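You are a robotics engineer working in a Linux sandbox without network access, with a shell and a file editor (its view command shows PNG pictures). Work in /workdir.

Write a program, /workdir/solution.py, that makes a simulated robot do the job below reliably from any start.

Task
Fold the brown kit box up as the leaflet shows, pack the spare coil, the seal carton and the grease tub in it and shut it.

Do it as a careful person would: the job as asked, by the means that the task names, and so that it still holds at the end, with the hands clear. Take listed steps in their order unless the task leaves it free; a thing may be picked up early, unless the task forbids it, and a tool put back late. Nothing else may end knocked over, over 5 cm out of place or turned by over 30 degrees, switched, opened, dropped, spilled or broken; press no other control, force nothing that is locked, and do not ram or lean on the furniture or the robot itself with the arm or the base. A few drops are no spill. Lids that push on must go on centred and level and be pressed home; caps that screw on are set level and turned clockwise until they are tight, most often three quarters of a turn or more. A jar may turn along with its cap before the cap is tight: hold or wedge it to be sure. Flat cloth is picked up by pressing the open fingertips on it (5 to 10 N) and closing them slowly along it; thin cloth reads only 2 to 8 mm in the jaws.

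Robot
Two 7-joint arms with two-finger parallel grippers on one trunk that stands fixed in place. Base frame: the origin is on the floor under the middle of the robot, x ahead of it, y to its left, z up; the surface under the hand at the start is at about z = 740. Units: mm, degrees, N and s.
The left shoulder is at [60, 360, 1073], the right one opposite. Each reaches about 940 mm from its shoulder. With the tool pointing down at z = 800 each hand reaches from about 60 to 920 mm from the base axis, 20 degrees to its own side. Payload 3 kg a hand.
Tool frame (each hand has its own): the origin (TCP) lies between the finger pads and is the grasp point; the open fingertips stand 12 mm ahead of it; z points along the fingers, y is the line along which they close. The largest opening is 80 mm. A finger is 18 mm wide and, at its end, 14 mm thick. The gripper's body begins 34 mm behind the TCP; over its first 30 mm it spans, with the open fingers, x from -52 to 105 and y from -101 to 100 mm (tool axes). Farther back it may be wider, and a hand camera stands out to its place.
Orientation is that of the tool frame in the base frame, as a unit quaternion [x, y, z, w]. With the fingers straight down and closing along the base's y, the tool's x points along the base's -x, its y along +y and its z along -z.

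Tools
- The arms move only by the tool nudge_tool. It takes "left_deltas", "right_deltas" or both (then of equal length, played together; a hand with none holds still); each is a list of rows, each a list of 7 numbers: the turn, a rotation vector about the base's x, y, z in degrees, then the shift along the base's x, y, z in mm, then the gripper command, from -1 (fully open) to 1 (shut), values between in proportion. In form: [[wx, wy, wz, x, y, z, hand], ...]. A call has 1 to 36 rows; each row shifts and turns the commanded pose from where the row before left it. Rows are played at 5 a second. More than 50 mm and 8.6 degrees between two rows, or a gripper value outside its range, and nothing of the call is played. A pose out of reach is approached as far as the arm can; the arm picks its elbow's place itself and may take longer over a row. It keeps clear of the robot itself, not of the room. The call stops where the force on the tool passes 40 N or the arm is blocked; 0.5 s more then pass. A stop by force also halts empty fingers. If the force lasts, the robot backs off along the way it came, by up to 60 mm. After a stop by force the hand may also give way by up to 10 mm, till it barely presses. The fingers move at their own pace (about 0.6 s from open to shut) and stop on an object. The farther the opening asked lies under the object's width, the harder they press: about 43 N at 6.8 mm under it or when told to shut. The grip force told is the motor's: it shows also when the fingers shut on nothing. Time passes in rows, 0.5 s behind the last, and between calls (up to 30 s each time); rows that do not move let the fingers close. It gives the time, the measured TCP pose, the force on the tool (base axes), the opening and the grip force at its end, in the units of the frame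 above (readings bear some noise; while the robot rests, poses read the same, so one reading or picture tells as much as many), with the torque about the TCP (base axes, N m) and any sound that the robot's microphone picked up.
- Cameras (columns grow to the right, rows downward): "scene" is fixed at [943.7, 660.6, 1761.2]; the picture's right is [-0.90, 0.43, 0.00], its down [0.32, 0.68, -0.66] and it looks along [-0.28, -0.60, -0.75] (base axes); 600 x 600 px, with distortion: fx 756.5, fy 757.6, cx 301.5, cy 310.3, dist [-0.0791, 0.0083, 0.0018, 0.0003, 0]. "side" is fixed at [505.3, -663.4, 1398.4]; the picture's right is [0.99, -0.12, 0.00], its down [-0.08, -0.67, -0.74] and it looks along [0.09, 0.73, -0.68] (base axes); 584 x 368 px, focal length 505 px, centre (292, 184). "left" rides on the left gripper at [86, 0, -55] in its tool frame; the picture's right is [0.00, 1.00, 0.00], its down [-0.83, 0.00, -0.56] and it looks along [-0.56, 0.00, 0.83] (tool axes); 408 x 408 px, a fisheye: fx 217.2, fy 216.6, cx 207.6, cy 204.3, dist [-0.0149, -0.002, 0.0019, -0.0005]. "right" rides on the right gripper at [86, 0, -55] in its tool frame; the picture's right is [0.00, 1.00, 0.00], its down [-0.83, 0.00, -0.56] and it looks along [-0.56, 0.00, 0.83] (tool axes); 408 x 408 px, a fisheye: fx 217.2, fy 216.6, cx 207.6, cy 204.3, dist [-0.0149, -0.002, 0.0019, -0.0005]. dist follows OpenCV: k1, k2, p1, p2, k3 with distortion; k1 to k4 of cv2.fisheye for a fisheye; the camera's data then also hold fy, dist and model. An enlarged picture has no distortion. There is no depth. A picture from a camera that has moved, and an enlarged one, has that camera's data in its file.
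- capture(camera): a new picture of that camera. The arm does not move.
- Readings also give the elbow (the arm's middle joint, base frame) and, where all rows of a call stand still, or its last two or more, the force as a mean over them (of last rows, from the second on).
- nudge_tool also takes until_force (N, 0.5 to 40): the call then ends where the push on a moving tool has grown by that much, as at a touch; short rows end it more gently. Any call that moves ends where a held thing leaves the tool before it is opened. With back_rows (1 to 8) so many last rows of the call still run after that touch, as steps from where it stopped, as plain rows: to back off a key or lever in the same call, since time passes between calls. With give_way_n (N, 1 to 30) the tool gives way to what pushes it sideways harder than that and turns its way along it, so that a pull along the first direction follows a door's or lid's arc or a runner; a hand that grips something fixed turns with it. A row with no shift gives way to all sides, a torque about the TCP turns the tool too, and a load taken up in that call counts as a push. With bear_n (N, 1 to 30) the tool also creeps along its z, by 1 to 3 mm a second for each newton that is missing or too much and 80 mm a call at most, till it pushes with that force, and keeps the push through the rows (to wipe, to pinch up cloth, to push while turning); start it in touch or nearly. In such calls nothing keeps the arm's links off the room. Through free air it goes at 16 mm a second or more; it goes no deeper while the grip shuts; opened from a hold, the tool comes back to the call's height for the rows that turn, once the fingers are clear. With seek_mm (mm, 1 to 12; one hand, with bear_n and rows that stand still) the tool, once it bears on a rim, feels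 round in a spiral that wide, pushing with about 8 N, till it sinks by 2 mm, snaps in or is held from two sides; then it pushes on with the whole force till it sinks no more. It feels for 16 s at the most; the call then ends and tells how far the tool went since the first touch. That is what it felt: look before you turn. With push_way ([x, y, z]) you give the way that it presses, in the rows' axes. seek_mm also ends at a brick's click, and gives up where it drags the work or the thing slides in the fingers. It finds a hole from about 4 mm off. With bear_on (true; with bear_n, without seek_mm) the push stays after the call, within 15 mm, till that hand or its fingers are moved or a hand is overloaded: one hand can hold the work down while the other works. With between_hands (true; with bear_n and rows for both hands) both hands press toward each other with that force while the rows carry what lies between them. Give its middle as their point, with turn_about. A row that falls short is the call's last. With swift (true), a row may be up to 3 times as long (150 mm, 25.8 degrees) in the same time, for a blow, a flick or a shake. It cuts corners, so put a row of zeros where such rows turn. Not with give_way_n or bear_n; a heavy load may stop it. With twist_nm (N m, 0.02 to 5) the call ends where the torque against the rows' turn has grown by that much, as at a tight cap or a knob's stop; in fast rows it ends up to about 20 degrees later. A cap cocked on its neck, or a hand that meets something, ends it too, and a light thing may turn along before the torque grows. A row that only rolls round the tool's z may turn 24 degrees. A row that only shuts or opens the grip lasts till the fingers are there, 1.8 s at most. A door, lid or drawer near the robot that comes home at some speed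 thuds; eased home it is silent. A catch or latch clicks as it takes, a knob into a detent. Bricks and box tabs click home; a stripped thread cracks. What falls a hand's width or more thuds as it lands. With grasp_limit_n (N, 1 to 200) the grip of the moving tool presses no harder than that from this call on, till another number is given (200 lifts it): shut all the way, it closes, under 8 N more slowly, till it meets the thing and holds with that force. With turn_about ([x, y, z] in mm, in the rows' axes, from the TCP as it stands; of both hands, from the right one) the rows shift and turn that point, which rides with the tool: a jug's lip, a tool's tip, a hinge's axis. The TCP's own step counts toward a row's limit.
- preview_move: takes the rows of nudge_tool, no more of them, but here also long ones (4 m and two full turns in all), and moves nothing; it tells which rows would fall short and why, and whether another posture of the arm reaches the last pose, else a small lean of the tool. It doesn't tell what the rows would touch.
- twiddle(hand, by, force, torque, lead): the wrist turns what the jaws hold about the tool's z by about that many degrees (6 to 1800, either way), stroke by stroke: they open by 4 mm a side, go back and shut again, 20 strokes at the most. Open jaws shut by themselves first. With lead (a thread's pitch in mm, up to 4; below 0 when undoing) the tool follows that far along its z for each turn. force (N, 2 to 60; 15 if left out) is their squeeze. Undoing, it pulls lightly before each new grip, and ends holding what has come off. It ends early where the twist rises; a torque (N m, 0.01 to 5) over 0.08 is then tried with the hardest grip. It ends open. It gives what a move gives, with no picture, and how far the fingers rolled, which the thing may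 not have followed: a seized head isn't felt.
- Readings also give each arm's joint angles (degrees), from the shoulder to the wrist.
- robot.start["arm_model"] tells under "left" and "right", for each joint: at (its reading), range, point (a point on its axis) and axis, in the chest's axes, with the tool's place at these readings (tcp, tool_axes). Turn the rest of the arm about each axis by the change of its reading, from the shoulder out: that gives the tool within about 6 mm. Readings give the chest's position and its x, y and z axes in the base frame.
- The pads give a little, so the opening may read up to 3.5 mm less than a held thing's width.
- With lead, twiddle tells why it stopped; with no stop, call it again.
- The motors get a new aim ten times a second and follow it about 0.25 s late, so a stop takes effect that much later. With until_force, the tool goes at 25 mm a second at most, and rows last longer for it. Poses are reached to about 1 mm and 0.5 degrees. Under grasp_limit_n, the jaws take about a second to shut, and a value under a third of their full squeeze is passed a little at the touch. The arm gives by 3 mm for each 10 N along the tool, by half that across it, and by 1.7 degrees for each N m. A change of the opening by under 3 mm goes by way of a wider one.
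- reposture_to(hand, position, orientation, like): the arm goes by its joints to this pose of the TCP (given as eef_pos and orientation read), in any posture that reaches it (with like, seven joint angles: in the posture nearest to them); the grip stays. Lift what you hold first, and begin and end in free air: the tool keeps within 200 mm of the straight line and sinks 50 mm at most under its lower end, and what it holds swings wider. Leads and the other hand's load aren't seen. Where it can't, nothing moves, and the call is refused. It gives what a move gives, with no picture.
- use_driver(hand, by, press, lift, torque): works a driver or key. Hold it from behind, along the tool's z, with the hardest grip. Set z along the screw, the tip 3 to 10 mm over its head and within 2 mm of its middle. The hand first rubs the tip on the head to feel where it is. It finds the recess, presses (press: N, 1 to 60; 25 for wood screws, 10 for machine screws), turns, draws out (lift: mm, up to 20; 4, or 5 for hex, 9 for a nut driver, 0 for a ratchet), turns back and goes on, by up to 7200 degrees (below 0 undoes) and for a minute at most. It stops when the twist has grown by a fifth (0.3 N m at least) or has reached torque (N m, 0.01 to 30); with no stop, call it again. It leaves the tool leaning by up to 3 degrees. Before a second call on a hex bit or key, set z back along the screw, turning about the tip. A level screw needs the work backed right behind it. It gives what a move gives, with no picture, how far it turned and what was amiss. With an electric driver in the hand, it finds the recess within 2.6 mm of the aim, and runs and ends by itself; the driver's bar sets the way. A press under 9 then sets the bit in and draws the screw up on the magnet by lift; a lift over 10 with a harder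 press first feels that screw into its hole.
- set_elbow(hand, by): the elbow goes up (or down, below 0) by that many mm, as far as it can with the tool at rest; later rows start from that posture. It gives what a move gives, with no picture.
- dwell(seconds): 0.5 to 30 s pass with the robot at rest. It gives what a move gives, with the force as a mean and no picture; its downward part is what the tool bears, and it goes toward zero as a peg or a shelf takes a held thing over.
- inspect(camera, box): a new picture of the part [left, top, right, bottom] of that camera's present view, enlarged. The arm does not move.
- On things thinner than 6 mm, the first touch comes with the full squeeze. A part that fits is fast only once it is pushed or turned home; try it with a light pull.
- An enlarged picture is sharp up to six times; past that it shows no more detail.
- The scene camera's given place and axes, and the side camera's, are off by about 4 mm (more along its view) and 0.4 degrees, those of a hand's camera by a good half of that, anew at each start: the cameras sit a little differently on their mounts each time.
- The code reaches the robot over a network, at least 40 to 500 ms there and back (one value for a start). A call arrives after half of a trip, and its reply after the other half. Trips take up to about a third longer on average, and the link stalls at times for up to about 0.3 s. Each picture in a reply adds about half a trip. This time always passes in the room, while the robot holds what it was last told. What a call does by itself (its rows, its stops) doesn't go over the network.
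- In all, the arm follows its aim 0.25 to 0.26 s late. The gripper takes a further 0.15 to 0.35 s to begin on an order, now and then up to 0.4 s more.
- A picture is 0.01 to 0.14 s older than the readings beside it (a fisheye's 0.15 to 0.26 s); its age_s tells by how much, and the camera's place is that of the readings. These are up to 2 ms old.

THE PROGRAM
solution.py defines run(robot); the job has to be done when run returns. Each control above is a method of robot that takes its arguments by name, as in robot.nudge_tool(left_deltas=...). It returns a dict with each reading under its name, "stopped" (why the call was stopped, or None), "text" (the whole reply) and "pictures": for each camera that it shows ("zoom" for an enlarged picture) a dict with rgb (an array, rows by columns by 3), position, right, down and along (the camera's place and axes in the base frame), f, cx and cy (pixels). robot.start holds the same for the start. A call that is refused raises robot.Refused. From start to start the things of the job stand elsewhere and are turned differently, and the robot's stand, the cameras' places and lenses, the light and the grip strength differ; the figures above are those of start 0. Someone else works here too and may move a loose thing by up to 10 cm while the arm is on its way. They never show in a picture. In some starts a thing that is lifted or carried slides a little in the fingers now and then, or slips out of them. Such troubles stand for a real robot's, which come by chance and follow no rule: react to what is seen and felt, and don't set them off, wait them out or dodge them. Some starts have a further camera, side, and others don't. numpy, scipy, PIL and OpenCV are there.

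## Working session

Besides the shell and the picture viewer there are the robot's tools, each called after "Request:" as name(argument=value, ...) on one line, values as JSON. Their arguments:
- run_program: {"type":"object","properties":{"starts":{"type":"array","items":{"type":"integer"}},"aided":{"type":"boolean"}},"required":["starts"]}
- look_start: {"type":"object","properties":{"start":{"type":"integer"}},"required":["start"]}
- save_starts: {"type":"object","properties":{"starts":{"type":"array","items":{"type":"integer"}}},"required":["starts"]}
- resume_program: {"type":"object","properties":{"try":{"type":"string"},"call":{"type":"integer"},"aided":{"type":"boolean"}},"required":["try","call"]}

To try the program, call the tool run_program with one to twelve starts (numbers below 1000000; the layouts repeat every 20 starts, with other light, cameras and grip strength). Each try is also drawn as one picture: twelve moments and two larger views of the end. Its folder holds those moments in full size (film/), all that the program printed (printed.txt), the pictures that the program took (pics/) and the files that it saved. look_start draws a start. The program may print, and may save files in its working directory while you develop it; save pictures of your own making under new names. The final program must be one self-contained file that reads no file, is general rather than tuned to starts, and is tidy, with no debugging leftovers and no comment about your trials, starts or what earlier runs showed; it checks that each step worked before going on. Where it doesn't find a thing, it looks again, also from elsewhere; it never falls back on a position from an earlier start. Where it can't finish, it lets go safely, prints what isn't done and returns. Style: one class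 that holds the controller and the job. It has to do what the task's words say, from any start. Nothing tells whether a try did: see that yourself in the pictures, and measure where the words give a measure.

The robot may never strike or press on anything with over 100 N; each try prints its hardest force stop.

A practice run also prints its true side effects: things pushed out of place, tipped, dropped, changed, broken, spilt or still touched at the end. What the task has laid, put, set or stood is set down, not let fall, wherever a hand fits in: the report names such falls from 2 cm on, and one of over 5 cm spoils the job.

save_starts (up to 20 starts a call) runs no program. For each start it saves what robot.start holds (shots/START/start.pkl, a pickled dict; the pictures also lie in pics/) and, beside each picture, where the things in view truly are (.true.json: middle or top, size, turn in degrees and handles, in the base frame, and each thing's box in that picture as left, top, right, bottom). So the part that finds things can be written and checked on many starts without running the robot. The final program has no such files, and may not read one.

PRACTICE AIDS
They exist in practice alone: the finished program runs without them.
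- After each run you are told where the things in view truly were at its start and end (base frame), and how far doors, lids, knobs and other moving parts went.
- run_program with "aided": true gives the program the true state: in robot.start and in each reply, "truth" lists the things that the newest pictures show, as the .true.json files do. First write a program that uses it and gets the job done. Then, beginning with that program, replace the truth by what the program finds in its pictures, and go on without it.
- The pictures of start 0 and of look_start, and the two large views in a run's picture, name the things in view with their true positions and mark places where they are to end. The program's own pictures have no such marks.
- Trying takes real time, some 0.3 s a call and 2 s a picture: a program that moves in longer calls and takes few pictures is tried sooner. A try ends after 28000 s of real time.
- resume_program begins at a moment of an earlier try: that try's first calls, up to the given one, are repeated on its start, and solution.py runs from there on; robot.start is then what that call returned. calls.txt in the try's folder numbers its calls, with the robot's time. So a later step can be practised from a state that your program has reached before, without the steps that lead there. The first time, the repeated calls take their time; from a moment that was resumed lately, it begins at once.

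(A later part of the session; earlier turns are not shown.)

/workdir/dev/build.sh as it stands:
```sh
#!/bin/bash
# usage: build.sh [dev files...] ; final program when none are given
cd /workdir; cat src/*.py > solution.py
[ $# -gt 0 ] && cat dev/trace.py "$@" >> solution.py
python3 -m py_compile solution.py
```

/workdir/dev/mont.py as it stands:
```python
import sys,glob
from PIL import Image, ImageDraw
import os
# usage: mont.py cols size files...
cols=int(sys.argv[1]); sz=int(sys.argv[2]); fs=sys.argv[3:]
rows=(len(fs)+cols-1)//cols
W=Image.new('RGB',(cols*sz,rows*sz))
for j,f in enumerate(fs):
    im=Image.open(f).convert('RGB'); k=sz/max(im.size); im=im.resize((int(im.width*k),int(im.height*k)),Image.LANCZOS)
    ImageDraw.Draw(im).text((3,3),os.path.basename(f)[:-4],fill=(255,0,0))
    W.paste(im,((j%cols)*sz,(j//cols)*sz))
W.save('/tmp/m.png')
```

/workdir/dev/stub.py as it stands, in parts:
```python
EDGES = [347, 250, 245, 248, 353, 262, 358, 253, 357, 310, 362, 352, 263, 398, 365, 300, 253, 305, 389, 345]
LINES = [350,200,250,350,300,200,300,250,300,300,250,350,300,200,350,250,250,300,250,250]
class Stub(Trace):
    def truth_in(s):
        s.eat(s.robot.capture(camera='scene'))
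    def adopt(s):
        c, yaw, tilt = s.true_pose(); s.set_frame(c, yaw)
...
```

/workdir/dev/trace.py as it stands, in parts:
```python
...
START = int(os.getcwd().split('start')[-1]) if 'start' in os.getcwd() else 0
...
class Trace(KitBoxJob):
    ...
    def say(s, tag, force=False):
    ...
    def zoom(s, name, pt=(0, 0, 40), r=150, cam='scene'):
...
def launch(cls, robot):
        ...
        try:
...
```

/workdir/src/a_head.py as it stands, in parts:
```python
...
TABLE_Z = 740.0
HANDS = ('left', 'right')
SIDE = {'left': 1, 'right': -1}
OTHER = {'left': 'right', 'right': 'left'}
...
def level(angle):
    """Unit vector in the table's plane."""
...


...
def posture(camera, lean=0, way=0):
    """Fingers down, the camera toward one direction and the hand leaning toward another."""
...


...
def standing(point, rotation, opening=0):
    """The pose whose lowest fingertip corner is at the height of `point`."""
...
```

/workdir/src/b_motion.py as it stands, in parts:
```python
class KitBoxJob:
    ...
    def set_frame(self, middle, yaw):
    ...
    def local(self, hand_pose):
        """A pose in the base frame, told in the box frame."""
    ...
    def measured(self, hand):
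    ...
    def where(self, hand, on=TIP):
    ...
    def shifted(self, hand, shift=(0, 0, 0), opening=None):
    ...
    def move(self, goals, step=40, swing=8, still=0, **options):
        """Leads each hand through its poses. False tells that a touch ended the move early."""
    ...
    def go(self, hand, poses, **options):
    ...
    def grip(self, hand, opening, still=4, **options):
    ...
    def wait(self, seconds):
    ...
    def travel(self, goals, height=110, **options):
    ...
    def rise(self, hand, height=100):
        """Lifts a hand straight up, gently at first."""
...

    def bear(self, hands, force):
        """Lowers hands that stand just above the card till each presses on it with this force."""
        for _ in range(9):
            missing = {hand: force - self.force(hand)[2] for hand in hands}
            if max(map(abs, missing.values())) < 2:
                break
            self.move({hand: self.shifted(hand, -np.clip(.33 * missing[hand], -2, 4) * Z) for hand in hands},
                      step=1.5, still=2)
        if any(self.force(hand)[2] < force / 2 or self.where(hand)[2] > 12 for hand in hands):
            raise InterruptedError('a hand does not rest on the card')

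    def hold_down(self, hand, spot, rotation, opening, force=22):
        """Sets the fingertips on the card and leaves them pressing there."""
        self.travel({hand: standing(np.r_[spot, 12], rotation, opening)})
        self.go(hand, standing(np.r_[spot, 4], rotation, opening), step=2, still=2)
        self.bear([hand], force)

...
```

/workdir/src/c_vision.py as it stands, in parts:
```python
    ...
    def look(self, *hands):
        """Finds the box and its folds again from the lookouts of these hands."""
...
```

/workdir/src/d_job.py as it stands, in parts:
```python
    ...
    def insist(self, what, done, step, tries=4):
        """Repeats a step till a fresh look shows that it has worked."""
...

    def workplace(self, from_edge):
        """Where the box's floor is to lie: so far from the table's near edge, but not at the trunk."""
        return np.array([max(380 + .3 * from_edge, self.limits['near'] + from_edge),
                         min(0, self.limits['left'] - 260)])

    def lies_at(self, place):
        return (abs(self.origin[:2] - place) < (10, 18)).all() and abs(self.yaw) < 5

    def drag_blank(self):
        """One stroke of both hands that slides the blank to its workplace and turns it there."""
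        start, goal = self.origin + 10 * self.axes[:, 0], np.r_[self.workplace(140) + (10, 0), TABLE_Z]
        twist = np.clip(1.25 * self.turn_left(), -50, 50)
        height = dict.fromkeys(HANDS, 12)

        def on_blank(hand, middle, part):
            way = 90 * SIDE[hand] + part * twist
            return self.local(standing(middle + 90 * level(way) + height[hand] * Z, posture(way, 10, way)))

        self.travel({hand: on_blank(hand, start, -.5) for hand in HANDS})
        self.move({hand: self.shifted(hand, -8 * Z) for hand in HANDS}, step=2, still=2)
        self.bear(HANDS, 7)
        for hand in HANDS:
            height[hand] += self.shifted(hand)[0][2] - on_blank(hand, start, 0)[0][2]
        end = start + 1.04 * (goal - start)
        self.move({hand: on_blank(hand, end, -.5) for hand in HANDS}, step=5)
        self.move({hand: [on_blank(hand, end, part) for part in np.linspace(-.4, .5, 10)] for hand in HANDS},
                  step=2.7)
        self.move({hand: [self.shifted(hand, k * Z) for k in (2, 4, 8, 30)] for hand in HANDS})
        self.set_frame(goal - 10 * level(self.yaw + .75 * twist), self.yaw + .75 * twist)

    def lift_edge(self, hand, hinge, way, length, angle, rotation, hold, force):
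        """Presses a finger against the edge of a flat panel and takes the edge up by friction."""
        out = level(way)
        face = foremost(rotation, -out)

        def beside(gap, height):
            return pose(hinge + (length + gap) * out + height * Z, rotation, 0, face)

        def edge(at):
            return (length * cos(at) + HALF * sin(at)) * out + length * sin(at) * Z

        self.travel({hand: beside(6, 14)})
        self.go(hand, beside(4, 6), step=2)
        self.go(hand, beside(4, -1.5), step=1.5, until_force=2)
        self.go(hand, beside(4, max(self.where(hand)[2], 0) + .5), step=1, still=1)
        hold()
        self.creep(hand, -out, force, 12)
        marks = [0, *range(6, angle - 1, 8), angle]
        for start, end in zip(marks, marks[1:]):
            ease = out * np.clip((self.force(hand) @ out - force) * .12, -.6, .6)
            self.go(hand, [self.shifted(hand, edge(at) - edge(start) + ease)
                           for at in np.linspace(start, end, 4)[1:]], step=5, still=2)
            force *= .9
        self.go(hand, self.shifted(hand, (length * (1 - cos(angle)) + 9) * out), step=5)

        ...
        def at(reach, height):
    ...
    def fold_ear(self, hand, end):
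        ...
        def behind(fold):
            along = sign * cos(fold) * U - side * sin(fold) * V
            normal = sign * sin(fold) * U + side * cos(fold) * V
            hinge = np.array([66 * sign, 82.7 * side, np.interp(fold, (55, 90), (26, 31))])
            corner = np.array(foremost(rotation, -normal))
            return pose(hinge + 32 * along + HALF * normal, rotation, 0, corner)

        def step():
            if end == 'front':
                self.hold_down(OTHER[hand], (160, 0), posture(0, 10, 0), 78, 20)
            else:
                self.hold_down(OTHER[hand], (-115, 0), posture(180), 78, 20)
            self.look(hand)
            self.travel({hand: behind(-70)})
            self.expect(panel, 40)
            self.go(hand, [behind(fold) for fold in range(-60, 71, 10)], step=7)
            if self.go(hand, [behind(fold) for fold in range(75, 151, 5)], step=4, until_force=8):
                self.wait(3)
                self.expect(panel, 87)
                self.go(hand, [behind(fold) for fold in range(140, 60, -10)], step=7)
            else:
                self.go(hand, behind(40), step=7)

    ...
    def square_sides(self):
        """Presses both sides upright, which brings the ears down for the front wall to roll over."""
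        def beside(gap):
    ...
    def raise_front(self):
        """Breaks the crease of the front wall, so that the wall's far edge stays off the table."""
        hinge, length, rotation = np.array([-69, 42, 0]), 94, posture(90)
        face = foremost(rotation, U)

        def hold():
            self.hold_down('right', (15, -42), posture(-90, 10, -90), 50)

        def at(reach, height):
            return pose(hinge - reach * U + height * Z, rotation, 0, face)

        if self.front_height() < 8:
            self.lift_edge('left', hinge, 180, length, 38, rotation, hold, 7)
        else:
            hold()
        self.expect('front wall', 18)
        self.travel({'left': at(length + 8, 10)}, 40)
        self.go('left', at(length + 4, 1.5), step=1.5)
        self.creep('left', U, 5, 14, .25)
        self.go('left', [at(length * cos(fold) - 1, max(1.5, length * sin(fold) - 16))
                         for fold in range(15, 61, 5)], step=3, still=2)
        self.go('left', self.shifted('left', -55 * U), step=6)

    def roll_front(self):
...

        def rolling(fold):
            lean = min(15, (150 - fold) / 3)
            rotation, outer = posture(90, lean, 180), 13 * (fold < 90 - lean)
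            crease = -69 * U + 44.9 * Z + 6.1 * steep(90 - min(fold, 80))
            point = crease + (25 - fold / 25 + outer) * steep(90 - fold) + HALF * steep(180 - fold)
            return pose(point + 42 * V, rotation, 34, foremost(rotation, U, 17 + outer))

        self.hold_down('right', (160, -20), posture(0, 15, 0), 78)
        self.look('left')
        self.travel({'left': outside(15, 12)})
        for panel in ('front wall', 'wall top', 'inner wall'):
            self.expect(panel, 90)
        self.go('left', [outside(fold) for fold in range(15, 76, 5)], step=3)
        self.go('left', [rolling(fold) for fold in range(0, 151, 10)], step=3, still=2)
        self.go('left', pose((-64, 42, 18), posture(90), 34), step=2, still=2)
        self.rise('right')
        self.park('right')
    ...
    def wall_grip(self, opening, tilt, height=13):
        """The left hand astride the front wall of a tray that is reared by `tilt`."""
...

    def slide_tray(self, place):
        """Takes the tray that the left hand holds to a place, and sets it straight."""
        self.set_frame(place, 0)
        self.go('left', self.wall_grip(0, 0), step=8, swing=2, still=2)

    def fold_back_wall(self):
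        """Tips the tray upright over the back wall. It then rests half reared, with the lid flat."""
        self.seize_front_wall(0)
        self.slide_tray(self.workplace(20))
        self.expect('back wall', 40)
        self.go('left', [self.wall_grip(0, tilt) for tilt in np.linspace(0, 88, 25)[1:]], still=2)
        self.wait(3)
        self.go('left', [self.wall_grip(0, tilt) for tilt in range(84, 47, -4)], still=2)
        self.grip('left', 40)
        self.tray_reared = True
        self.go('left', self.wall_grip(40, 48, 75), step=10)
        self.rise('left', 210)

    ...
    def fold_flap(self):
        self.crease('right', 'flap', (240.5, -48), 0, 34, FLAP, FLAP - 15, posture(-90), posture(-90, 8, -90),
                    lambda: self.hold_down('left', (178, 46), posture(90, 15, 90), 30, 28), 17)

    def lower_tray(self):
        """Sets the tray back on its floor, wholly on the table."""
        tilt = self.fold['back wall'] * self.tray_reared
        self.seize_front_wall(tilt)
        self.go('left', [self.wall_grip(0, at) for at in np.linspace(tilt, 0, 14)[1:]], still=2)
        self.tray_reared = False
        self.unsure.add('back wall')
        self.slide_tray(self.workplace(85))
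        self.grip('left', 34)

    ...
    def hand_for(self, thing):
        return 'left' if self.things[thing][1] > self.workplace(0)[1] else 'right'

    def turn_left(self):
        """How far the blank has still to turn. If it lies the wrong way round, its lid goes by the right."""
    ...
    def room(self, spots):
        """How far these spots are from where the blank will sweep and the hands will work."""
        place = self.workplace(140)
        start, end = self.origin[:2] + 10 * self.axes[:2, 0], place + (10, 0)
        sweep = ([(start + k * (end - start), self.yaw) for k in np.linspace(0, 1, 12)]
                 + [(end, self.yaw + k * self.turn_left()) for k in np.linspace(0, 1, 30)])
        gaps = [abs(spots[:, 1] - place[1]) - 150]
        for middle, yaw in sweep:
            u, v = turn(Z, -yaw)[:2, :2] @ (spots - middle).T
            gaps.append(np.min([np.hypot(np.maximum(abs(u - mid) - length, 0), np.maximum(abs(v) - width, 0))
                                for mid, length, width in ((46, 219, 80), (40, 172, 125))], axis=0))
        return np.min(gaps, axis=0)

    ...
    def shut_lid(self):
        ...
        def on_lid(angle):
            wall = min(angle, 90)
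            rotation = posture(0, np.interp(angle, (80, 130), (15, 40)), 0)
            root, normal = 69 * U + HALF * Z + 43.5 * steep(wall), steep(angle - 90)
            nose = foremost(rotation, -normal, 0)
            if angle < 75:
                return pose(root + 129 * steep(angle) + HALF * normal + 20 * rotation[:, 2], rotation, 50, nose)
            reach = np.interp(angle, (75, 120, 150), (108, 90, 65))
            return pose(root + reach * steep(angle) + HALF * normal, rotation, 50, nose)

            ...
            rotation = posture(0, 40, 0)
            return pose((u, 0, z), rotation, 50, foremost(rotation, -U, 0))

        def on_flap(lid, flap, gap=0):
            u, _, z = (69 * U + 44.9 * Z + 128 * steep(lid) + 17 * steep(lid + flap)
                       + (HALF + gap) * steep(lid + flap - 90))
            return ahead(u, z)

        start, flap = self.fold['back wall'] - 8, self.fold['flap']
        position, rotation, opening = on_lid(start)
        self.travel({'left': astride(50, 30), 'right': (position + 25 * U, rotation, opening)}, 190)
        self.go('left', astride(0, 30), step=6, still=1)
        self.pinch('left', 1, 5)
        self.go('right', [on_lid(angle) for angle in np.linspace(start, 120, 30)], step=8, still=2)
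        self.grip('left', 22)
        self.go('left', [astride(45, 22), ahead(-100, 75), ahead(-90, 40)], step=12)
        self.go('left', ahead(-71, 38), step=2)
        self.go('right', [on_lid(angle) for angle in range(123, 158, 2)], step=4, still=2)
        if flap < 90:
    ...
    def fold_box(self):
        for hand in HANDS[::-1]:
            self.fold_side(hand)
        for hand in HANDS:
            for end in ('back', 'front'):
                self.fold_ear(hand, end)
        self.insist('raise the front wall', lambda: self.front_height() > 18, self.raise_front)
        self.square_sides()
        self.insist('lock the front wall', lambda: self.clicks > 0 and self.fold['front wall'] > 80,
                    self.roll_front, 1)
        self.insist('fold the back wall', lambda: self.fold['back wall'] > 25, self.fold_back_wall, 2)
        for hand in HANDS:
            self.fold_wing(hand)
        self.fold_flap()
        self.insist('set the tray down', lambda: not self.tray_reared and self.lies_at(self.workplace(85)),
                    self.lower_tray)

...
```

```bash
cd /workdir && python3 - <<'EOF'
p='src/d_job.py'; s=open(p).read()
def rep(a,b):
    global s
    assert s.count(a)==1,(s.count(a),a)
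    s=s.replace(a,b)
a=s.index("    def workplace("); b=s.index("    def lies_at(")
s=s[:a]+'''    def workplace(self, stage):
        """Where the box's floor is to lie: near the table's edge, but clear of the trunk."""
        from_edge, from_robot = {'folding': (140, 420), 'rearing': (20, 385), 'reared': (20, 335),
                                 'packing': (80, 400)}[stage]
        return np.array([max(from_robot, self.limits['near'] + from_edge), min(0, self.limits['left'] - 260)])

'''+s[b:]
a=s.index("    def drag_blank("); b=s.index("    def lift_edge(")
s=s[:a]+'''    def drag_blank(self):
        """One stroke of both hands that slides the blank to its workplace and turns it there."""
        start, goal = self.origin, np.r_[self.workplace('folding'), TABLE_Z]
        twist = np.clip(1.3 * self.turn_left(), -50, 50)
        height = dict.fromkeys(HANDS, 12)

        def on_blank(hand, part, turned):
            way = 90 * SIDE[hand] + turned * twist
            spot = start + part * (goal - start) + 58 * level(way) + height[hand] * Z
            return self.local(standing(spot, posture(way, 15, way), 12))

        self.travel({hand: on_blank(hand, -.05, -.5) for hand in HANDS})
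        self.move({hand: self.shifted(hand, -8 * Z) for hand in HANDS}, step=2, still=2)
        self.bear(HANDS, 5.5)
        for hand in HANDS:
            height[hand] += self.shifted(hand)[0][2] - on_blank(hand, 0, 0)[0][2]
        self.move({hand: on_blank(hand, 1.06, -.5) for hand in HANDS}, step=5)
        self.move({hand: [on_blank(hand, 1.06, turned) for turned in np.linspace(-.4, .5, 10)] for hand in HANDS},
                  step=2.7)
        self.move({hand: [self.shifted(hand, k * Z) for k in (2, 4, 8, 30)] for hand in HANDS})
        self.set_frame(goal, self.yaw + .75 * twist)

'''+s[b:]
rep("""        self.go(hand, beside(4, 6), step=2)
        self.go(hand, beside(4, -1.5), step=1.5, until_force=2)
        self.go(hand, beside(4, max(self.where(hand)[2], 0) + .5), step=1, still=1)
""","""        self.go(hand, beside(4, 5), step=2, still=1)
        self.skim(hand)
""")
rep("""        self.go('left', at(length + 4, 1.5), step=1.5)
""","""        self.go('left', at(length + 4, 4), step=1.5, still=1)
        self.skim('left')
""")
rep("np.interp(fold, (55, 90), (26, 31))","np.interp(fold, (45, 90, 125), (23, 35, 31))")
rep("self.hold_down(OTHER[hand], (160, 0), posture(0, 10, 0), 78, 20)","self.hold_down(OTHER[hand], (150, -20 * side), posture(0), 78, 20)")
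rep("""        self.square_sides()
        self.insist('lock""","""        self.insist('lock""")
rep("""        self.hold_down('right', (160, -20), posture(0, 15, 0), 78)
""","""        self.square_sides()
        self.hold_down('right', (160, -20), posture(0, 15, 0), 78)
""")
rep("""    def slide_tray(self, place):
        \"\"\"Takes the tray that the left hand holds to a place, and sets it straight.\"\"\"
        self.set_frame(place, 0)
        self.go('left', self.wall_grip(0, 0), step=8, swing=2, still=2)""","""    def slide_tray(self, stage, tilt):
        \"\"\"Takes the tray that the left hand holds to a workplace, and sets it straight.\"\"\"
        self.set_frame(self.workplace(stage), 0)
        self.go('left', self.wall_grip(0, tilt), step=6, swing=2, still=2)""")
rep("self.slide_tray(self.workplace(20))","self.slide_tray('rearing', 0)")
rep("""        self.grip('left', 40)
        self.tray_reared = True""","""        self.slide_tray('reared', 48)
        self.grip('left', 40)
        self.tray_reared = True""")
rep("""(240.5, -48), 0, 34, FLAP, FLAP - 15, posture(-90), posture(-90, 8, -90),
                    lambda: self.hold_down('left', (178, 46), posture(90, 15, 90), 30, 28), 17)""","""(240.5, -50), 0, 34, FLAP, FLAP - 12, posture(-90, 12, -90), posture(-90, 12, -90),
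                    lambda: self.hold_down('left', (190, 45), posture(90, 18, 90), 30, 28), 17)""")
rep("""        self.go('left', [self.wall_grip(0, at) for at in np.linspace(tilt, 0, 14)[1:]], still=2)
        self.tray_reared = False
        self.unsure.add('back wall')
        self.slide_tray(self.workplace(85))
""","""        self.slide_tray('packing', tilt)
        self.go('left', [self.wall_grip(0, at) for at in np.linspace(tilt, 0, 14)[1:]], still=2)
        self.tray_reared = False
        self.unsure.add('back wall')
""")
s=s.replace("self.workplace(140)","self.workplace('folding')").replace("self.workplace(0)","self.workplace('folding')").replace("self.workplace(85)","self.workplace('packing')")
rep("start, end = self.origin[:2] + 10 * self.axes[:2, 0], place + (10, 0)\n        sweep = ([(start + k * (end - start), self.yaw)","start, end = self.origin[:2], place\n        sweep = ([(start + k * (end - start), self.yaw)")
rep("((46, 219, 80), (40, 172, 125))","((56, 219, 80), (50, 172, 125))")
rep("np.interp(angle, (80, 130), (15, 40))","np.interp(angle, (35, 60, 80, 130), (7, 15, 15, 40))")
rep("HALF * normal + 20 * rotation[:, 2]","HALF * normal + 14 * rotation[:, 2]")
rep("start, flap = self.fold['back wall'] - 8, self.fold['flap']","start, flap = self.fold['back wall'] - 3, self.fold['flap']")
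rep("'right': (position + 25 * U, rotation, opening)}, 190)","'right': (position + 16 * U, rotation, opening)}, 165)")
open(p,'w').write(s)
p='src/b_motion.py'; s=open(p).read()
rep("""    def bear(self, hands""","""    def skim(self, hand):
        \"\"\"Brings the fingertips to just above the table, without touching it.\"\"\"
        for _ in range(6):
            gap = self.where(hand)[2] - 9 * abs(self.measured(hand)[1][2, 0])
            if .3 < gap < 1.1:
                return
            self.go(hand, self.shifted(hand, .85 * (.7 - gap) * Z), step=.8, still=2)

    def bear(self, hands""")
rep("""        self.travel({hand: standing(np.r_[spot, 12], rotation, opening)})""","""        self.travel({hand: standing(np.r_[spot, 12], rotation, opening)}, 100)""")
open(p,'w').write(s)
EOF
cat > dev/e.py <<'EOF'
FLAP = {140: 60, 61: 60, 78: 55, 63: 70, 73: 60, 25: 100}.get(START, 60)
class E(Stub):
    most_fails = 6
    def shut_lid(s):
        s.verbose = True
        try: super().shut_lid()
        finally:
            s.verbose = False; s.rise('left', 170); s.rise('right', 170); s.look(); s.zoom('b_after')
        s.wait(30); s.look(); s.zoom('d_30'); s.shown = {}; s.say('30s', True)
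def run(robot): launch(E, robot)
EOF
dev/build.sh dev/stub.py dev/e.py && echo ok
```

```text
ok
```

Request:
run_program(starts=[140,61,63,73], aided=true)

```text
start 140: the program ran to its end; ended at 1295 s after 656 calls; force stops 0; side effects: none; picture: runs/046_start140/film.png
truly, at the start (base frame, mm): brown kit box middle [551.0, -33.0, 741.0], turned -101.0 degrees; spare coil middle [527.0, 181.0, 754.0], turned 120.0 degrees; brown kit box inside top [553.0, -34.0, 743.0], turned -101.0 degrees; seal carton middle [693.0, 196.0, 753.0], turned 73.0 degrees; grease tub middle [635.0, -268.0, 754.0], turned 151.0 degrees; brown kit box right back ear middle [619.0, -152.0, 741.0], turned to 0.0 degrees (shut 90.0, open 0.0); brown kit box right lid wing middle [708.0, -160.0, 741.0], turned to 0.0 degrees (shut 90.0, open 0.0); sprue bush middle [628.0, 407.0, 761.0], turned -90.0 degrees; locating ring middle [538.0, 402.0, 745.0], turned 90.0 degrees; brown kit box right side middle [530.0, -134.0, 741.0], turned to 0.0 degrees (shut 90.0, open 0.0); brown kit box left front ear middle [481.0, 86.0, 741.0], turned to -0.0 degrees (shut 90.0, open 0.0); lifting eye middle [688.0, 407.0, 773.0], turned -90.0 degrees; brown kit box left side middle [572.0, 68.0, 741.0], turned to 0.0 degrees (shut 90.0, open 0.0); brown kit box back wall middle [640.0, -51.0, 741.0], turned to -0.0 degrees (shut 90.0, open 0.0); brown kit box lid middle [724.0, -68.0, 741.0], turned to 0.0 degrees (shut 90.0, open 0.0); spacer block middle [443.0, 457.0, 757.0], turned -90.0 degrees
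truly, at the end (base frame, mm): brown kit box middle [427.0, 7.0, 741.0], turned -87.0 degrees; spare coil middle [458.0, 43.0, 757.0], turned 94.0 degrees; brown kit box inside top [429.0, 7.0, 743.0], turned -87.0 degrees; seal carton middle [404.0, 5.0, 756.0], turned 94.0 degrees; grease tub middle [462.0, -27.0, 756.0], turned -140.0 degrees; brown kit box right side middle [432.0, -74.0, 763.0], turned to 89.8 degrees (shut 90.0, open 0.0); brown kit box right lid wing middle [437.0, -69.0, 765.0], turned to 93.4 degrees (shut 90.0, open 0.0); brown kit box left lid wing middle [428.0, 83.0, 765.0], turned to 94.3 degrees (shut 90.0, open 0.0); brown kit box left side middle [422.0, 89.0, 763.0], turned to 89.7 degrees (shut 90.0, open 0.0); brown kit box left back ear middle [490.0, 68.0, 763.0], turned to 89.3 degrees (shut 90.0, open 0.0); brown kit box right back ear middle [496.0, -46.0, 763.0], turned to 89.3 degrees (shut 90.0, open 0.0); brown kit box right front ear middle [364.0, -51.0, 763.0], turned to 89.5 degrees (shut 90.0, open 0.0); brown kit box lid middle [434.0, 7.0, 781.0], turned to 95.7 degrees (shut 90.0, open 0.0); brown kit box left front ear middle [358.0, 58.0, 763.0], turned to 89.5 degrees (shut 90.0, open 0.0); brown kit box back wall middle [497.0, 11.0, 763.0], turned to 87.3 degrees (shut 90.0, open 0.0); brown kit box wall top middle [361.0, 3.0, 785.0], turned to 84.3 degrees (shut 90.0, open 0.0)
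truly, parts that move: brown kit box right back ear turns from 90 (shut) to 0 (open) degrees: 0 at the start, -62.5 to 148.6 on the way, 89.3 at the end; brown kit box right lid wing turns from 90 (shut) to 0 (open) degrees: 0 at the start, -0.1 to 160.7 on the way, 93.4 at the end; brown kit box right side turns from 90 (shut) to 0 (open) degrees: 0 at the start, 0 to 155.7 on the way, 89.8 at the end; brown kit box left front ear turns from 90 (shut) to 0 (open) degrees: -0 at the start, -58.7 to 147.5 on the way, 89.5 at the end; brown kit box left side turns from 90 (shut) to 0 (open) degrees: 0 at the start, 0 to 154.5 on the way, 89.7 at the end; brown kit box back wall turns from 90 (shut) to 0 (open) degrees: -0 at the start, -1.9 to 90.6 on the way, 87.3 at the end; brown kit box lid turns from 90 (shut) to 0 (open) degrees: 0 at the start, -0.6 to 95.8 on the way, 95.7 at the end; brown kit box right front ear turns from 90 (shut) to 0 (open) degrees: -0 at the start, -62.5 to 148.7 on the way, 89.5 at the end

start 61: the program ran to its end; ended at 866 s after 441 calls; force stops 3, the hardest at 40 N; side effects: none; picture: runs/046_start61/film.png
truly, at the start (base frame, mm): brown kit box middle [390.0, -89.0, 741.0], turned -114.0 degrees; spare coil middle [427.0, 166.0, 754.0], turned -111.0 degrees; brown kit box inside top [391.0, -90.0, 743.0], turned -114.0 degrees; seal carton middle [531.0, 97.0, 753.0], turned -155.0 degrees; grease tub middle [425.0, -312.0, 754.0], turned 148.0 degrees; lifting eye middle [588.0, 257.0, 773.0], turned -90.0 degrees; return spring middle [588.0, 317.0, 769.0], turned -90.0 degrees; sprue bush middle [528.0, 257.0, 761.0], turned -90.0 degrees; pin holder middle [558.0, 317.0, 754.0],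 turned -90.0 degrees; guide pillar middle [528.0, 317.0, 761.0], turned -90.0 degrees; return spring middle [588.0, 377.0, 769.0], turned -90.0 degrees; brown kit box right lid wing middle [514.0, -248.0, 741.0], turned to 0.0 degrees (shut 90.0, open 0.0); brown kit box right back ear middle [429.0, -220.0, 741.0], turned to 0.0 degrees (shut 90.0, open 0.0); guide pillar middle [528.0, 377.0, 761.0], turned -90.0 degrees; locating ring middle [438.0, 252.0, 745.0], turned 90.0 degrees; brown kit box lid middle [550.0, -162.0, 741.0], turned to -0.0 degrees (shut 90.0, open 0.0)
truly, at the end (base frame, mm): brown kit box middle [447.0, -53.0, 742.0], turned -101.0 degrees; spare coil middle [427.0, 166.0, 754.0], turned -111.0 degrees; brown kit box inside top [449.0, -54.0, 743.0], turned -101.0 degrees; seal carton middle [539.0, 156.0, 753.0], turned -90.0 degrees; grease tub middle [425.0, -312.0, 754.0], turned 148.0 degrees; brown kit box left side middle [463.0, 27.0, 763.0], turned to 89.8 degrees (shut 90.0, open 0.0); brown kit box right back ear middle [506.0, -124.0, 763.0], turned to 77.5 degrees (shut 90.0, open 0.0); brown kit box right side middle [431.0, -133.0, 763.0], turned to 90.8 degrees (shut 90.0, open 0.0); brown kit box left back ear middle [526.0, -11.0, 763.0], turned to 81.2 degrees (shut 90.0, open 0.0); brown kit box left front ear middle [391.0, 13.0, 763.0], turned to 85.2 degrees (shut 90.0, open 0.0); sprue bush middle [528.0, 257.0, 761.0], turned -90.0 degrees; brown kit box right lid wing middle [605.0, -179.0, 742.0], turned to 0.2 degrees (shut 90.0, open 0.0); lifting eye middle [588.0, 257.0, 773.0], turned -90.0 degrees; locating ring middle [438.0, 252.0, 745.0], turned 90.0 degrees; brown kit box right front ear middle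 [370.0, -94.0, 763.0], turned to 85.9 degrees (shut 90.0, open 0.0); brown kit box back wall middle [536.0, -71.0, 742.0], turned to -0.2 degrees (shut 90.0, open 0.0)
truly, parts that move: brown kit box right lid wing turns from 90 (shut) to 0 (open) degrees: 0 at the start, 0 to 0.2 on the way, 0.2 at the end; brown kit box right back ear turns from 90 (shut) to 0 (open) degrees: 0 at the start, -60.4 to 148.6 on the way, 77.5 at the end; brown kit box lid turns from 90 (shut) to 0 (open) degrees: -0 at the start, -0.1 to 1.1 on the way, -0 at the end; brown kit box back wall turns from 90 (shut) to 0 (open) degrees: -0 at the start, -0.6 to 0.9 on the way, -0.2 at the end; brown kit box right side turns from 90 (shut) to 0 (open) degrees: 0 at the start, -0.1 to 155.1 on the way, 90.8 at the end; brown kit box lid flap turns from 90 (shut) to 0 (open) degrees: 0 at the start, 0 to 0.1 on the way, 0.1 at the end; brown kit box left back ear turns from 90 (shut) to 0 (open) degrees: 0 at the start, -55.2 to 142.9 on the way, 81.2 at the end; brown kit box left side turns from 90 (shut) to 0 (open) degrees: 0 at the start, -0.1 to 153.5 on the way, 89.8 at the end

start 63: the program ran to its end; ended at 374 s after 199 calls; force stops 0; side effects: none; picture: runs/046_start63/film.png
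truly, at the start (base frame, mm): brown kit box middle [412.0, -26.0, 741.0], turned -23.0 degrees; spare coil middle [663.0, 336.0, 754.0], turned 160.0 degrees; brown kit box inside top [413.0, -24.0, 743.0], turned -23.0 degrees; seal carton middle [359.0, 291.0, 753.0], turned 37.0 degrees; grease tub middle [562.0, -177.0, 754.0], turned 168.0 degrees; lifting eye middle [588.0, 407.0, 773.0], turned -90.0 degrees; sprue bush middle [528.0, 407.0, 761.0], turned -90.0 degrees; leaflet middle [823.0, 65.0, 873.0], turned -105.0 degrees; brown kit box lid flap middle [511.0, 212.0, 741.0], turned to 0.0 degrees (shut 90.0, open 0.0); return spring middle [588.0, 467.0, 769.0], turned -90.0 degrees; guide pillar middle [528.0, 467.0, 761.0], turned -90.0 degrees; locating ring middle [438.0, 402.0, 745.0], turned 90.0 degrees; pin holder middle [558.0, 467.0, 754.0], turned -90.0 degrees; brown kit box right side middle [507.0, -66.0, 741.0], turned to 0.0 degrees (shut 90.0, open 0.0); brown kit box right back ear middle [542.0, 18.0, 741.0], turned to 0.0 degrees (shut 90.0, open 0.0); brown kit box lid middle [480.0, 137.0, 741.0], turned to 0.0 degrees (shut 90.0, open 0.0)
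truly, at the end (base frame, mm): brown kit box middle [421.0, -1.0, 742.0], turned -44.0 degrees; spare coil middle [663.0, 336.0, 754.0], turned 160.0 degrees; brown kit box inside top [422.0, 0.0, 743.0], turned -44.0 degrees; seal carton middle [359.0, 291.0, 753.0], turned 37.0 degrees; grease tub middle [558.0, -215.0, 754.0], turned 169.0 degrees; brown kit box right front ear middle [430.0, -140.0, 742.0], turned to 0.0 degrees (shut 90.0, open 0.0); brown kit box left lid wing middle [479.0, 192.0, 742.0], turned to 0.0 degrees (shut 90.0, open 0.0); brown kit box left back ear middle [410.0, 135.0, 742.0], turned to 0.2 degrees (shut 90.0, open 0.0); brown kit box right side middle [495.0, -73.0, 742.0], turned to 0.2 degrees (shut 90.0, open 0.0); brown kit box front wall middle [358.0, -66.0, 742.0], turned to 0.1 degrees (shut 90.0, open 0.0); brown kit box lid middle [544.0, 125.0, 742.0], turned to 0.0 degrees (shut 90.0, open 0.0); brown kit box wall top middle [340.0, -84.0, 742.0], turned to -0.0 degrees (shut 90.0, open 0.0); brown kit box inner wall middle [323.0, -102.0, 742.0], turned to -0.0 degrees (shut 90.0, open 0.0); brown kit box back wall middle [484.0, 64.0, 741.0], turned to -0.0 degrees (shut 90.0, open 0.0); brown kit box lid flap middle [601.0, 183.0, 742.0], turned to -0.0 degrees (shut 90.0, open 0.0); brown kit box left side middle [347.0, 71.0, 742.0], turned to 0.1 degrees (shut 90.0, open 0.0)
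truly, parts that move: brown kit box lid flap turns from 90 (shut) to 0 (open) degrees: 0 at the start, 0 to 0 on the way, -0 at the end; brown kit box right side turns from 90 (shut) to 0 (open) degrees: 0 at the start, 0 to 0.2 on the way, 0.2 at the end; brown kit box right back ear turns from 90 (shut) to 0 (open) degrees: 0 at the start, 0 to 0.3 on the way, 0.2 at the end; brown kit box lid turns from 90 (shut) to 0 (open) degrees: 0 at the start, 0 to 0 on the way, 0 at the end; brown kit box right front ear turns from 90 (shut) to 0 (open) degrees: -0 at the start, -0 to -0 on the way, 0 at the end; brown kit box left lid wing turns from 90 (shut) to 0 (open) degrees: 0 at the start, 0 to 0 on the way, 0 at the end; brown kit box right lid wing turns from 90 (shut) to 0 (open) degrees: 0 at the start, 0 to 0 on the way, 0 at the end; brown kit box inner wall turns from 90 (shut) to 0 (open) degrees: 0 at the start, 0 to 0 on the way, -0 at the end

start 73: the program ran to its end; ended at 885 s after 411 calls; force stops 1, the hardest at 41 N; side effects: none; picture: runs/046_start73/film.png
truly, at the start (base frame, mm): brown kit box middle [588.0, -136.0, 741.0], turned -88.0 degrees; spare coil middle [616.0, 134.0, 754.0], turned 9.0 degrees; brown kit box inside top [590.0, -136.0, 743.0], turned -88.0 degrees; seal carton middle [493.0, 162.0, 753.0], turned 170.0 degrees; grease tub middle [653.0, -320.0, 754.0], turned -125.0 degrees; brown kit box right front ear middle [499.0, -242.0, 741.0], turned to -0.0 degrees (shut 90.0, open 0.0); brown kit box right side middle [592.0, -239.0, 741.0], turned to 0.0 degrees (shut 90.0, open 0.0); locating ring middle [588.0, 252.0, 745.0], turned 90.0 degrees; brown kit box left front ear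 middle [492.0, -36.0, 741.0], turned to -0.0 degrees (shut 90.0, open 0.0); brown kit box left side middle [585.0, -32.0, 741.0], turned to 0.0 degrees (shut 90.0, open 0.0); sprue bush middle [678.0, 257.0, 761.0], turned -90.0 degrees; spacer block middle [493.0, 307.0, 757.0], turned -90.0 degrees; brown kit box front wall middle [498.0, -139.0, 741.0], turned to -0.0 degrees (shut 90.0, open 0.0); brown kit box wall top middle [473.0, -140.0, 741.0], turned to -0.0 degrees (shut 90.0, open 0.0); brown kit box right back ear middle [682.0, -235.0, 741.0], turned to 0.0 degrees (shut 90.0, open 0.0); brown kit box inner wall middle [448.0, -141.0, 741.0], turned to 0.0 degrees (shut 90.0, open 0.0)
truly, at the end (base frame, mm): brown kit box middle [413.0, 450.0, 760.0], turned -85.0 degrees; spare coil middle [617.0, 155.0, 754.0], turned 0.0 degrees; brown kit box inside top [415.0, 450.0, 762.0], turned -85.0 degrees; seal carton middle [493.0, 162.0, 753.0], turned 170.0 degrees; grease tub middle [653.0, -320.0, 754.0], turned -125.0 degrees; brown kit box right side middle [419.0, 376.0, 800.0], turned to 89.9 degrees (shut 90.0, open 0.0); brown kit box left lid wing middle [569.0, 566.0, 792.0], turned to 0.2 degrees (shut 90.0, open 0.0); spacer block middle [493.0, 307.0, 757.0], turned -90.0 degrees; brown kit box right lid wing middle [583.0, 386.0, 835.0], turned to 0.2 degrees (shut 90.0, open 0.0); brown kit box left back ear middle [477.0, 516.0, 768.0], turned to 82.9 degrees (shut 90.0, open 0.0); brown kit box right back ear middle [485.0, 405.0, 794.0], turned to 84.5 degrees (shut 90.0, open 0.0); brown kit box left side middle [406.0, 534.0, 762.0], turned to 89.0 degrees (shut 90.0, open 0.0); brown kit box lid middle [574.0, 475.0, 812.0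], turned to -2.0 degrees (shut 90.0, open 0.0); spacer block middle [493.0, 377.0, 757.0], turned -90.0 degrees; brown kit box right front ear middle [352.0, 397.0, 793.0], turned to 89.5 degrees (shut 90.0, open 0.0); brown kit box lid flap middle [643.0, 490.0, 851.0], turned to 0.5 degrees (shut 90.0, open 0.0)
truly, parts that move: brown kit box right front ear turns from 90 (shut) to 0 (open) degrees: -0 at the start, -63.4 to 148.1 on the way, 89.5 at the end; brown kit box right side turns from 90 (shut) to 0 (open) degrees: 0 at the start, 0 to 156.4 on the way, 89.9 at the end; brown kit box left front ear turns from 90 (shut) to 0 (open) degrees: -0 at the start, -58.7 to 150.6 on the way, 89.5 at the end; brown kit box left side turns from 90 (shut) to 0 (open) degrees: 0 at the start, 0 to 154.5 on the way, 89 at the end; brown kit box front wall turns from 90 (shut) to 0 (open) degrees: -0 at the start, -0.2 to 90.7 on the way, 89.3 at the end; brown kit box wall top turns from 90 (shut) to 0 (open) degrees: -0 at the start, -1.3 to 97.9 on the way, 86.9 at the end; brown kit box right back ear turns from 90 (shut) to 0 (open) degrees: 0 at the start, -65 to 147.9 on the way, 84.5 at the end; brown kit box inner wall turns from 90 (shut) to 0 (open) degrees: 0 at the start, -1.4 to 108.5 on the way, 92.1 at the end
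```

```bash
cd /workdir/runs; cat > ../dev/fails.sh <<'EOF'
#!/bin/bash
for d in "$@"; do echo == $d; grep -E '!!|AGAIN|not done|Error' $d/log.txt | grep -v '!! stopped\|!! out of\|!! the arm' | sed -e 's/the force on the tool passed its limit at//' -e 's/(the readings are.*now the m//' -e 's/ J [-0-9, ]*//' -e 's/array//g' -e 's/  */ /g' | cut -c1-190; done
EOF
chmod +x ../dev/fails.sh; cut -c1-120 046_start140/log.txt | sed -n '/shut the lid J/,$p'; ../dev/fails.sh 046_*; cd ..; python3 dev/mont.py 3 408 runs/046_start140/{b_after,d_30}.png runs/046_start73/film/*11*.png
```

```text
1159 ## shut the lid J 50,-10,-29,150,8,36,-74 24,-8,0,148,15,37,-79 | | d0,0,0 
1164 shut_lid:732 | | d0,0,0 
1167 shut_lid:733 | | d0,0,0 
1170 shut_lid:734 | | d0,0,0 
1181 shut_lid:735 | bw=91 lbe=90 l=29 | d0,0,0 
1183 shut_lid:736 | | d0,0,0 
1187 shut_lid:737 | l=25 rbe=90 | d-6,0,0 
1190 shut_lid:738 | l=28 | d-1,0,0 L-2,-1,-0
1194 shut_lid:739 | l=65 | d0,0,0 
1199 shut_lid:741 | | d0,0,0 
1201 shut_lid:742 | | d0,0,0 
1205 shut_lid:743 | f=61 | d0,0,0 
1207 shut_lid:744 | | d0,0,0 
1209 shut_lid:746 | f=84 | d-0,-1,0 L-3,0,0 R3,-1,-0
1212 shut_lid:746 | f=98 l=68 | d-0,-1,0 L-3,-1,1 R2,1,1
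1214 shut_lid:746 | f=102 l=71 | d-0,-1,0 L-4,-1,2 R3,-1,-0
1216 shut_lid:746 | l=75 | d-0,-1,0 L-3,-1,1 R4,0,1
1218 shut_lid:746 | f=99 l=77 | d-0,-1,0 L-3,0,1 R3,-0,-0
1223 shut_lid:748 | bw=86 f=91 l=80 | d2,-1,0 
1226 shut_lid:749 | | d2,-1,0 R-1,0,3
1229 shut_lid:750 | l=83 | d2,-1,0 
1231 shut_lid:752 | | d2,-1,0 
1233 shut_lid:752 | l=88 | d2,-1,0 
1235 shut_lid:752 | l=91 | d2,-1,0 
1236 shut_lid:752 | f=87 | d2,-1,0 
1238 shut_lid:752 | l=95 | d2,-1,0 R-1,-1,3
1240 shut_lid:752 | f=84 | d2,-1,0 R-2,-1,10
1242 shut_lid:752 | | d3,-0,0 R-5,-3,17
1247 shut_lid:758 | | d3,-0,0 R-3,-2,16
1249 shut_lid:759 | | d3,-0,0 
1251 shut_lid:760 | | d3,-0,0 
1292 30s | bw=87 f=83 fw=89 iw=95 lbe=89 lfe=90 ls=90 lw=94 l=96 rbe=89 rfe=90 rs=90 rw=93 wt=84 | d0,0,0 
1294 END | bw=87 f=83 fw=89 iw=95 lbe=89 lfe=90 ls=90 lw=94 l=96 rbe=89 rfe=90 rs=90 rw=93 wt=84 | d0,0,0 
== 046_start140
61 ## lay the blank straight AGAIN| | d0,0,0 
504 ## raise the front wall AGAIN| | d0,0,0 
985 !! the grease tub has slipped out w=80.3,15.9 | | d0,0,0 
1001 ## pack the grease tub AGAIN| | d0,0,0 
1021 !! the grease tub has slipped out w=80.3,5.4 | | d-4,-0,2 
1038 ## pack the grease tub AGAIN| | d0,0,0 
1047 !! a finger lands on the grease t w=80.3,79.9 | | d0,1,0 
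1062 ## pack the grease tub AGAIN| | d0,0,0 
== 046_start61
43 !! drag_blank:380 stopped in row 8 (left hand): the arm was blocked (arm near the other arm); the commanded pose is now the measured one[([-7.9, 56.2, 12.4]), ([ 11.2, -60.2, 55.8])] | | 
62 ## lay the blank straight AGAIN| | d0,0,0 
66 !! drag_blank:380 stopped in row 8 (left hand): the arm was blocked (arm near the other arm); the commanded pose is now the measured one[([-8.6, 56.1, 12.8]), ([ 11.1, -61.1, 80.9])] | | 
88 ## lay the blank straight AGAIN| | d0,0,0 
93 !! drag_blank:380 stopped in row 8 (left hand): the arm was blocked (arm near the other arm); the commanded pose is now the measured one[([-9. , 55.2, 16.4]), ([ 9.7, -61.3, 92.4])] | | d
111 ## lay the blank straight AGAIN| | d0,0,0 
126 !! drag_blank:385 stopped in row 8 (left hand): the arm was blocked (hand on something outside); the commanded pose is now the measured one[([ 1.3, 83.3, 5.7]), ([ 18.8, -32.1, 5.6])] | 
145 ## lay the blank straight AGAIN| | d0,0,0 
150 !! drag_blank:381 stopped in row 4 (left hand): the arm was blocked (arm near the other arm); the commanded pose is now the measured one[([-8.3, 56.9, 11.1]), ([ 9.5, -57.7, 11.1])] | | 
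169 ## lay the blank straight AGAIN| | d0,0,0 
173 !! drag_blank:380 stopped in row 8 (left hand): the arm was blocked (arm near the other arm); the commanded pose is now the measured one[([-9.3, 57. , 13.3]), ([ 10.3, -58.5, 82.8])] | |
192 ## lay the blank straight AGAIN| | d0,0,0 
196 !! drag_blank:380 stopped in row 8 (left hand): the arm was blocked (arm near the other arm); the commanded pose is now the measured one[([-9.1, 57.2, 11.5]), ([ 10.1, -58.2, 80.4])] | |
214 ## lay the blank straight AGAIN| | d0,0,0 
239 ## lay the blank straight AGAIN| | d0,0,0 
259 ## lay the blank straight AGAIN| | d0,0,0 
307 !! hold_down:260 stopped in row 2 (right hand): 40 N e[([ 34.4, 157.8, 190.8])] | | d1,4,-1 
325 ## fold the right side AGAIN| | d0,0,0 
712 !! raise_front:526 stopped in row 3 (left hand): 40 N ea[([-173.3, 43. , 0.3])] | | d3,0,0 R-1,-1,6
730 ## raise the front wall AGAIN| | d0,0,0 
772 !! lift_edge:410 out of reachrm can: row 2 (row 2: the arm would meet the other arm; short by 5.0 mm and 0.0 degrees)[([-169.1, 42.8, 25.4])] | | d2,0,0 L-3,0,0 R0,0,21
773 !! withdraw:288 out of reachrm can: row 3 (row 3: the arm would meet the other arm; short by 3.0 mm and 0.0 degrees)[([-169. , 42.8, 25.4])] | | d2,0,0 L-4,0,0 R-0,-1,21
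775 !! withdraw:288 out of reachrm can: row 4 (row 4: the arm would meet the other arm; short by 4.0 mm and 0.0 degrees)[([-169. , 42.8, 25.4])] | | d2,0,0 L-4,0,0 R0,-1,21
776 !! withdraw:288 out of reachrm can: row 3 (row 3: the arm would meet the other arm; short by 3.0 mm and 0.0 degrees)[([-169. , 42.8, 25.4])] | | d2,0,0 L-4,1,-0 R1,-1,22
847 !! the fingers do not hold what t w=2.6,78.2 | | d1,0,0 
The job is not done: could not lock the front wall
== 046_start63
52 !! drag_blank:386 stopped in row 11 (left hand): the arm was blocked (hand on something outside); the commanded pose is now the measured one[([80.5, 29. , 5.6]), ([-23.8, -22.7, 5.6])] | 
71 ## lay the blank straight AGAIN| | d0,0,0 
82 !! drag_blank:386 stopped in row 2 (left hand): the arm was blocked (forearm on the other arm); the commanded pose is now the measured one[([29.1, 51.8, 5.7]), ([-34.2, -46.7, 5.4])] | | 
101 ## lay the blank straight AGAIN| | d0,0,0 
104 !! drag_blank:380 stopped in row 8 (left hand): the arm was blocked (arm near the other arm); the commanded pose is now the measured one[([32.1, 46.8, 61.3]), ([-29.3, -50.6, 16.1])] | |
123 ## lay the blank straight AGAIN| | d0,0,0 
135 !! drag_blank:386 stopped in row 6 (left hand): the arm was blocked (hand on something outside); the commanded pose is now the measured one[([36. , 47.2, 5.5]), ([-42.7, -40. , 5.4])] | 
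153 ## lay the blank straight AGAIN| | d0,0,0 
157 !! drag_blank:380 stopped in row 8 (left hand): the arm was blocked (arm near the other arm); the commanded pose is now the measured one[([28.9, 49.2, 77.8]), ([-27.8, -51.9, 15.1])] | |
177 ## lay the blank straight AGAIN| | d0,0,0 
180 !! drag_blank:380 stopped in row 8 (left hand): the arm was blocked (arm near the other arm); the commanded pose is now the measured one[([27.1, 49.2, 85.1]), ([-29. , -52.7, 10.8])] | |
198 ## lay the blank straight AGAIN| | d0,0,0 
211 !! drag_blank:386 stopped in row 5 (left hand): the arm was blocked (hand on something outside); the commanded pose is now the measured one[([28.8, 51.1, 5.7]), ([-38.2, -45. , 5.4])] | 
229 ## lay the blank straight AGAIN| | d0,0,0 
243 !! drag_blank:386 stopped in row 1 (left hand): the arm was blocked (hand on something outside); the commanded pose is now the measured one[([19.4, 55.2, 5.5]), ([-27. , -51.5, 5.8])] | 
245 !! withdraw:288 stopped in row 5 (left hand): the arm was blocked (arm near the other arm); the commanded pose is now the measured one[([19.9, 55.5, 14. ])] | | d-3,1,0 R-2,0,3
263 ## lay the blank straight AGAIN| | d0,0,0 
273 !! drag_blank:385 stopped in row 1 (left hand): the arm was blocked (forearm on the other arm); the commanded pose is now the measured one[([23. , 54.7, 5.6]), ([-22.6, -55.9, 5.4])] | |
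292 ## lay the blank straight AGAIN| | d0,0,0 
303 !! drag_blank:386 stopped in row 3 (left hand): the arm was blocked (hand on something outside); the commanded pose is now the measured one[([23. , 52.8, 5.5]), ([-28.3, -51.2, 5.5])] | 
321 ## lay the blank straight AGAIN| | d0,0,0 
325 !! drag_blank:380 stopped in row 8 (right hand): the arm was blocked; the commanded pose is now the measured one[([19.9, 55.6, 17.9]), ([-22.3, -54.6, 13.9])] | | d0,0,0 
344 ## lay the blank straight AGAIN| | d0,0,0 
355 !! drag_blank:386 stopped in row 3 (left hand): the arm was blocked (hand on something outside); the commanded pose is now the measured one[([23.3, 54.8, 5.5]), ([-24.5, -51.6, 5.5])] | 
The job is not done: could not lay the blank straight
== 046_start73
68 ## lay the blank straight AGAIN| | d0,0,0 
359 !! step:481 out of reachrm can: row 16 (row 16: the arm would meet the other arm; short by 4.0 mm and 0.0 degrees)[([-66.7, 39.1, 33. ])] | lfe=108 | d1,-1,1 t1 R-2,-2,18
361 !! withdraw:288 out of reachrm can: row 5 (row 5: the arm would meet the other arm; short by 6.0 mm and 0.0 degrees)[([-66.7, 38.5, 41.6])] | lfe=104 | d1,-1,1 t3 R-2,-2,18
363 !! withdraw:288 out of reachrm can: row 6 (row 6: the arm would meet the other arm; short by 31.0 mm and 0.0 degrees)[([-66.9, 39.4, 62.7])] | bw=4 lfe=94 ls=84 l=4 | d1,-1,1 t7 R-1,-2,1
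364 !! withdraw:288 out of reachrm can: row 4 (row 4: the arm would meet the other arm; short by 4.0 mm and 0.0 degrees)[([-67.7, 39.7, 67.5])] | bw=-0 lfe=58 l=0 | d1,-1,1 R-2,-2,17
375 ## fold the left front ear AGAIN| | d0,0,0 
749 !! fold_back_wall:595 out of reachrm can: row 24 (row 24: the arm is stretched; short by 8.0 mm and 3.0 degrees)[([ 68.8, 43.6, 138.7])] | bw=81 lbe=89 rbe=89 | d3,2,0 t83 L1,-0,2
782 !! hold_down:260 out of reacharm can: row 12 (row 12: the arm is stretched; short by 5.0 mm and 0.0 degrees)[([-47.3, -77.1, 127. ])] | | d31,95,-34 t21 
798 ## fold the left wing AGAIN| | d0,0,0 t20 
812 !! hold_down:260 out of reacharm can: row 4 (row 4: the arm is stretched; short by 37.0 mm and 4.0 degrees)[([ 49.4, -152.1, 157.2])] | | d-8,35,-6 t36 L-1,2,4
828 ## fold the left wing AGAIN| | d0,0,0 t17 
843 !! hold_down:260 out of reacharm can: row 3 (row 3: the arm is stretched; short by 13.0 mm and 1.0 degrees)[([ 62.9, -124. , 156.2])] | | d-15,37,-6 t36 L0,1,9
859 ## fold the left wing AGAIN| | d0,0,0 t14 
869 !! skim:245 stopped in row 10 (left hand): 41 N e[([202.3, 130.8, 19. ])] | | d-12,25,2 t38 L-2,0,9
The job is not done: could not fold the left wing
```

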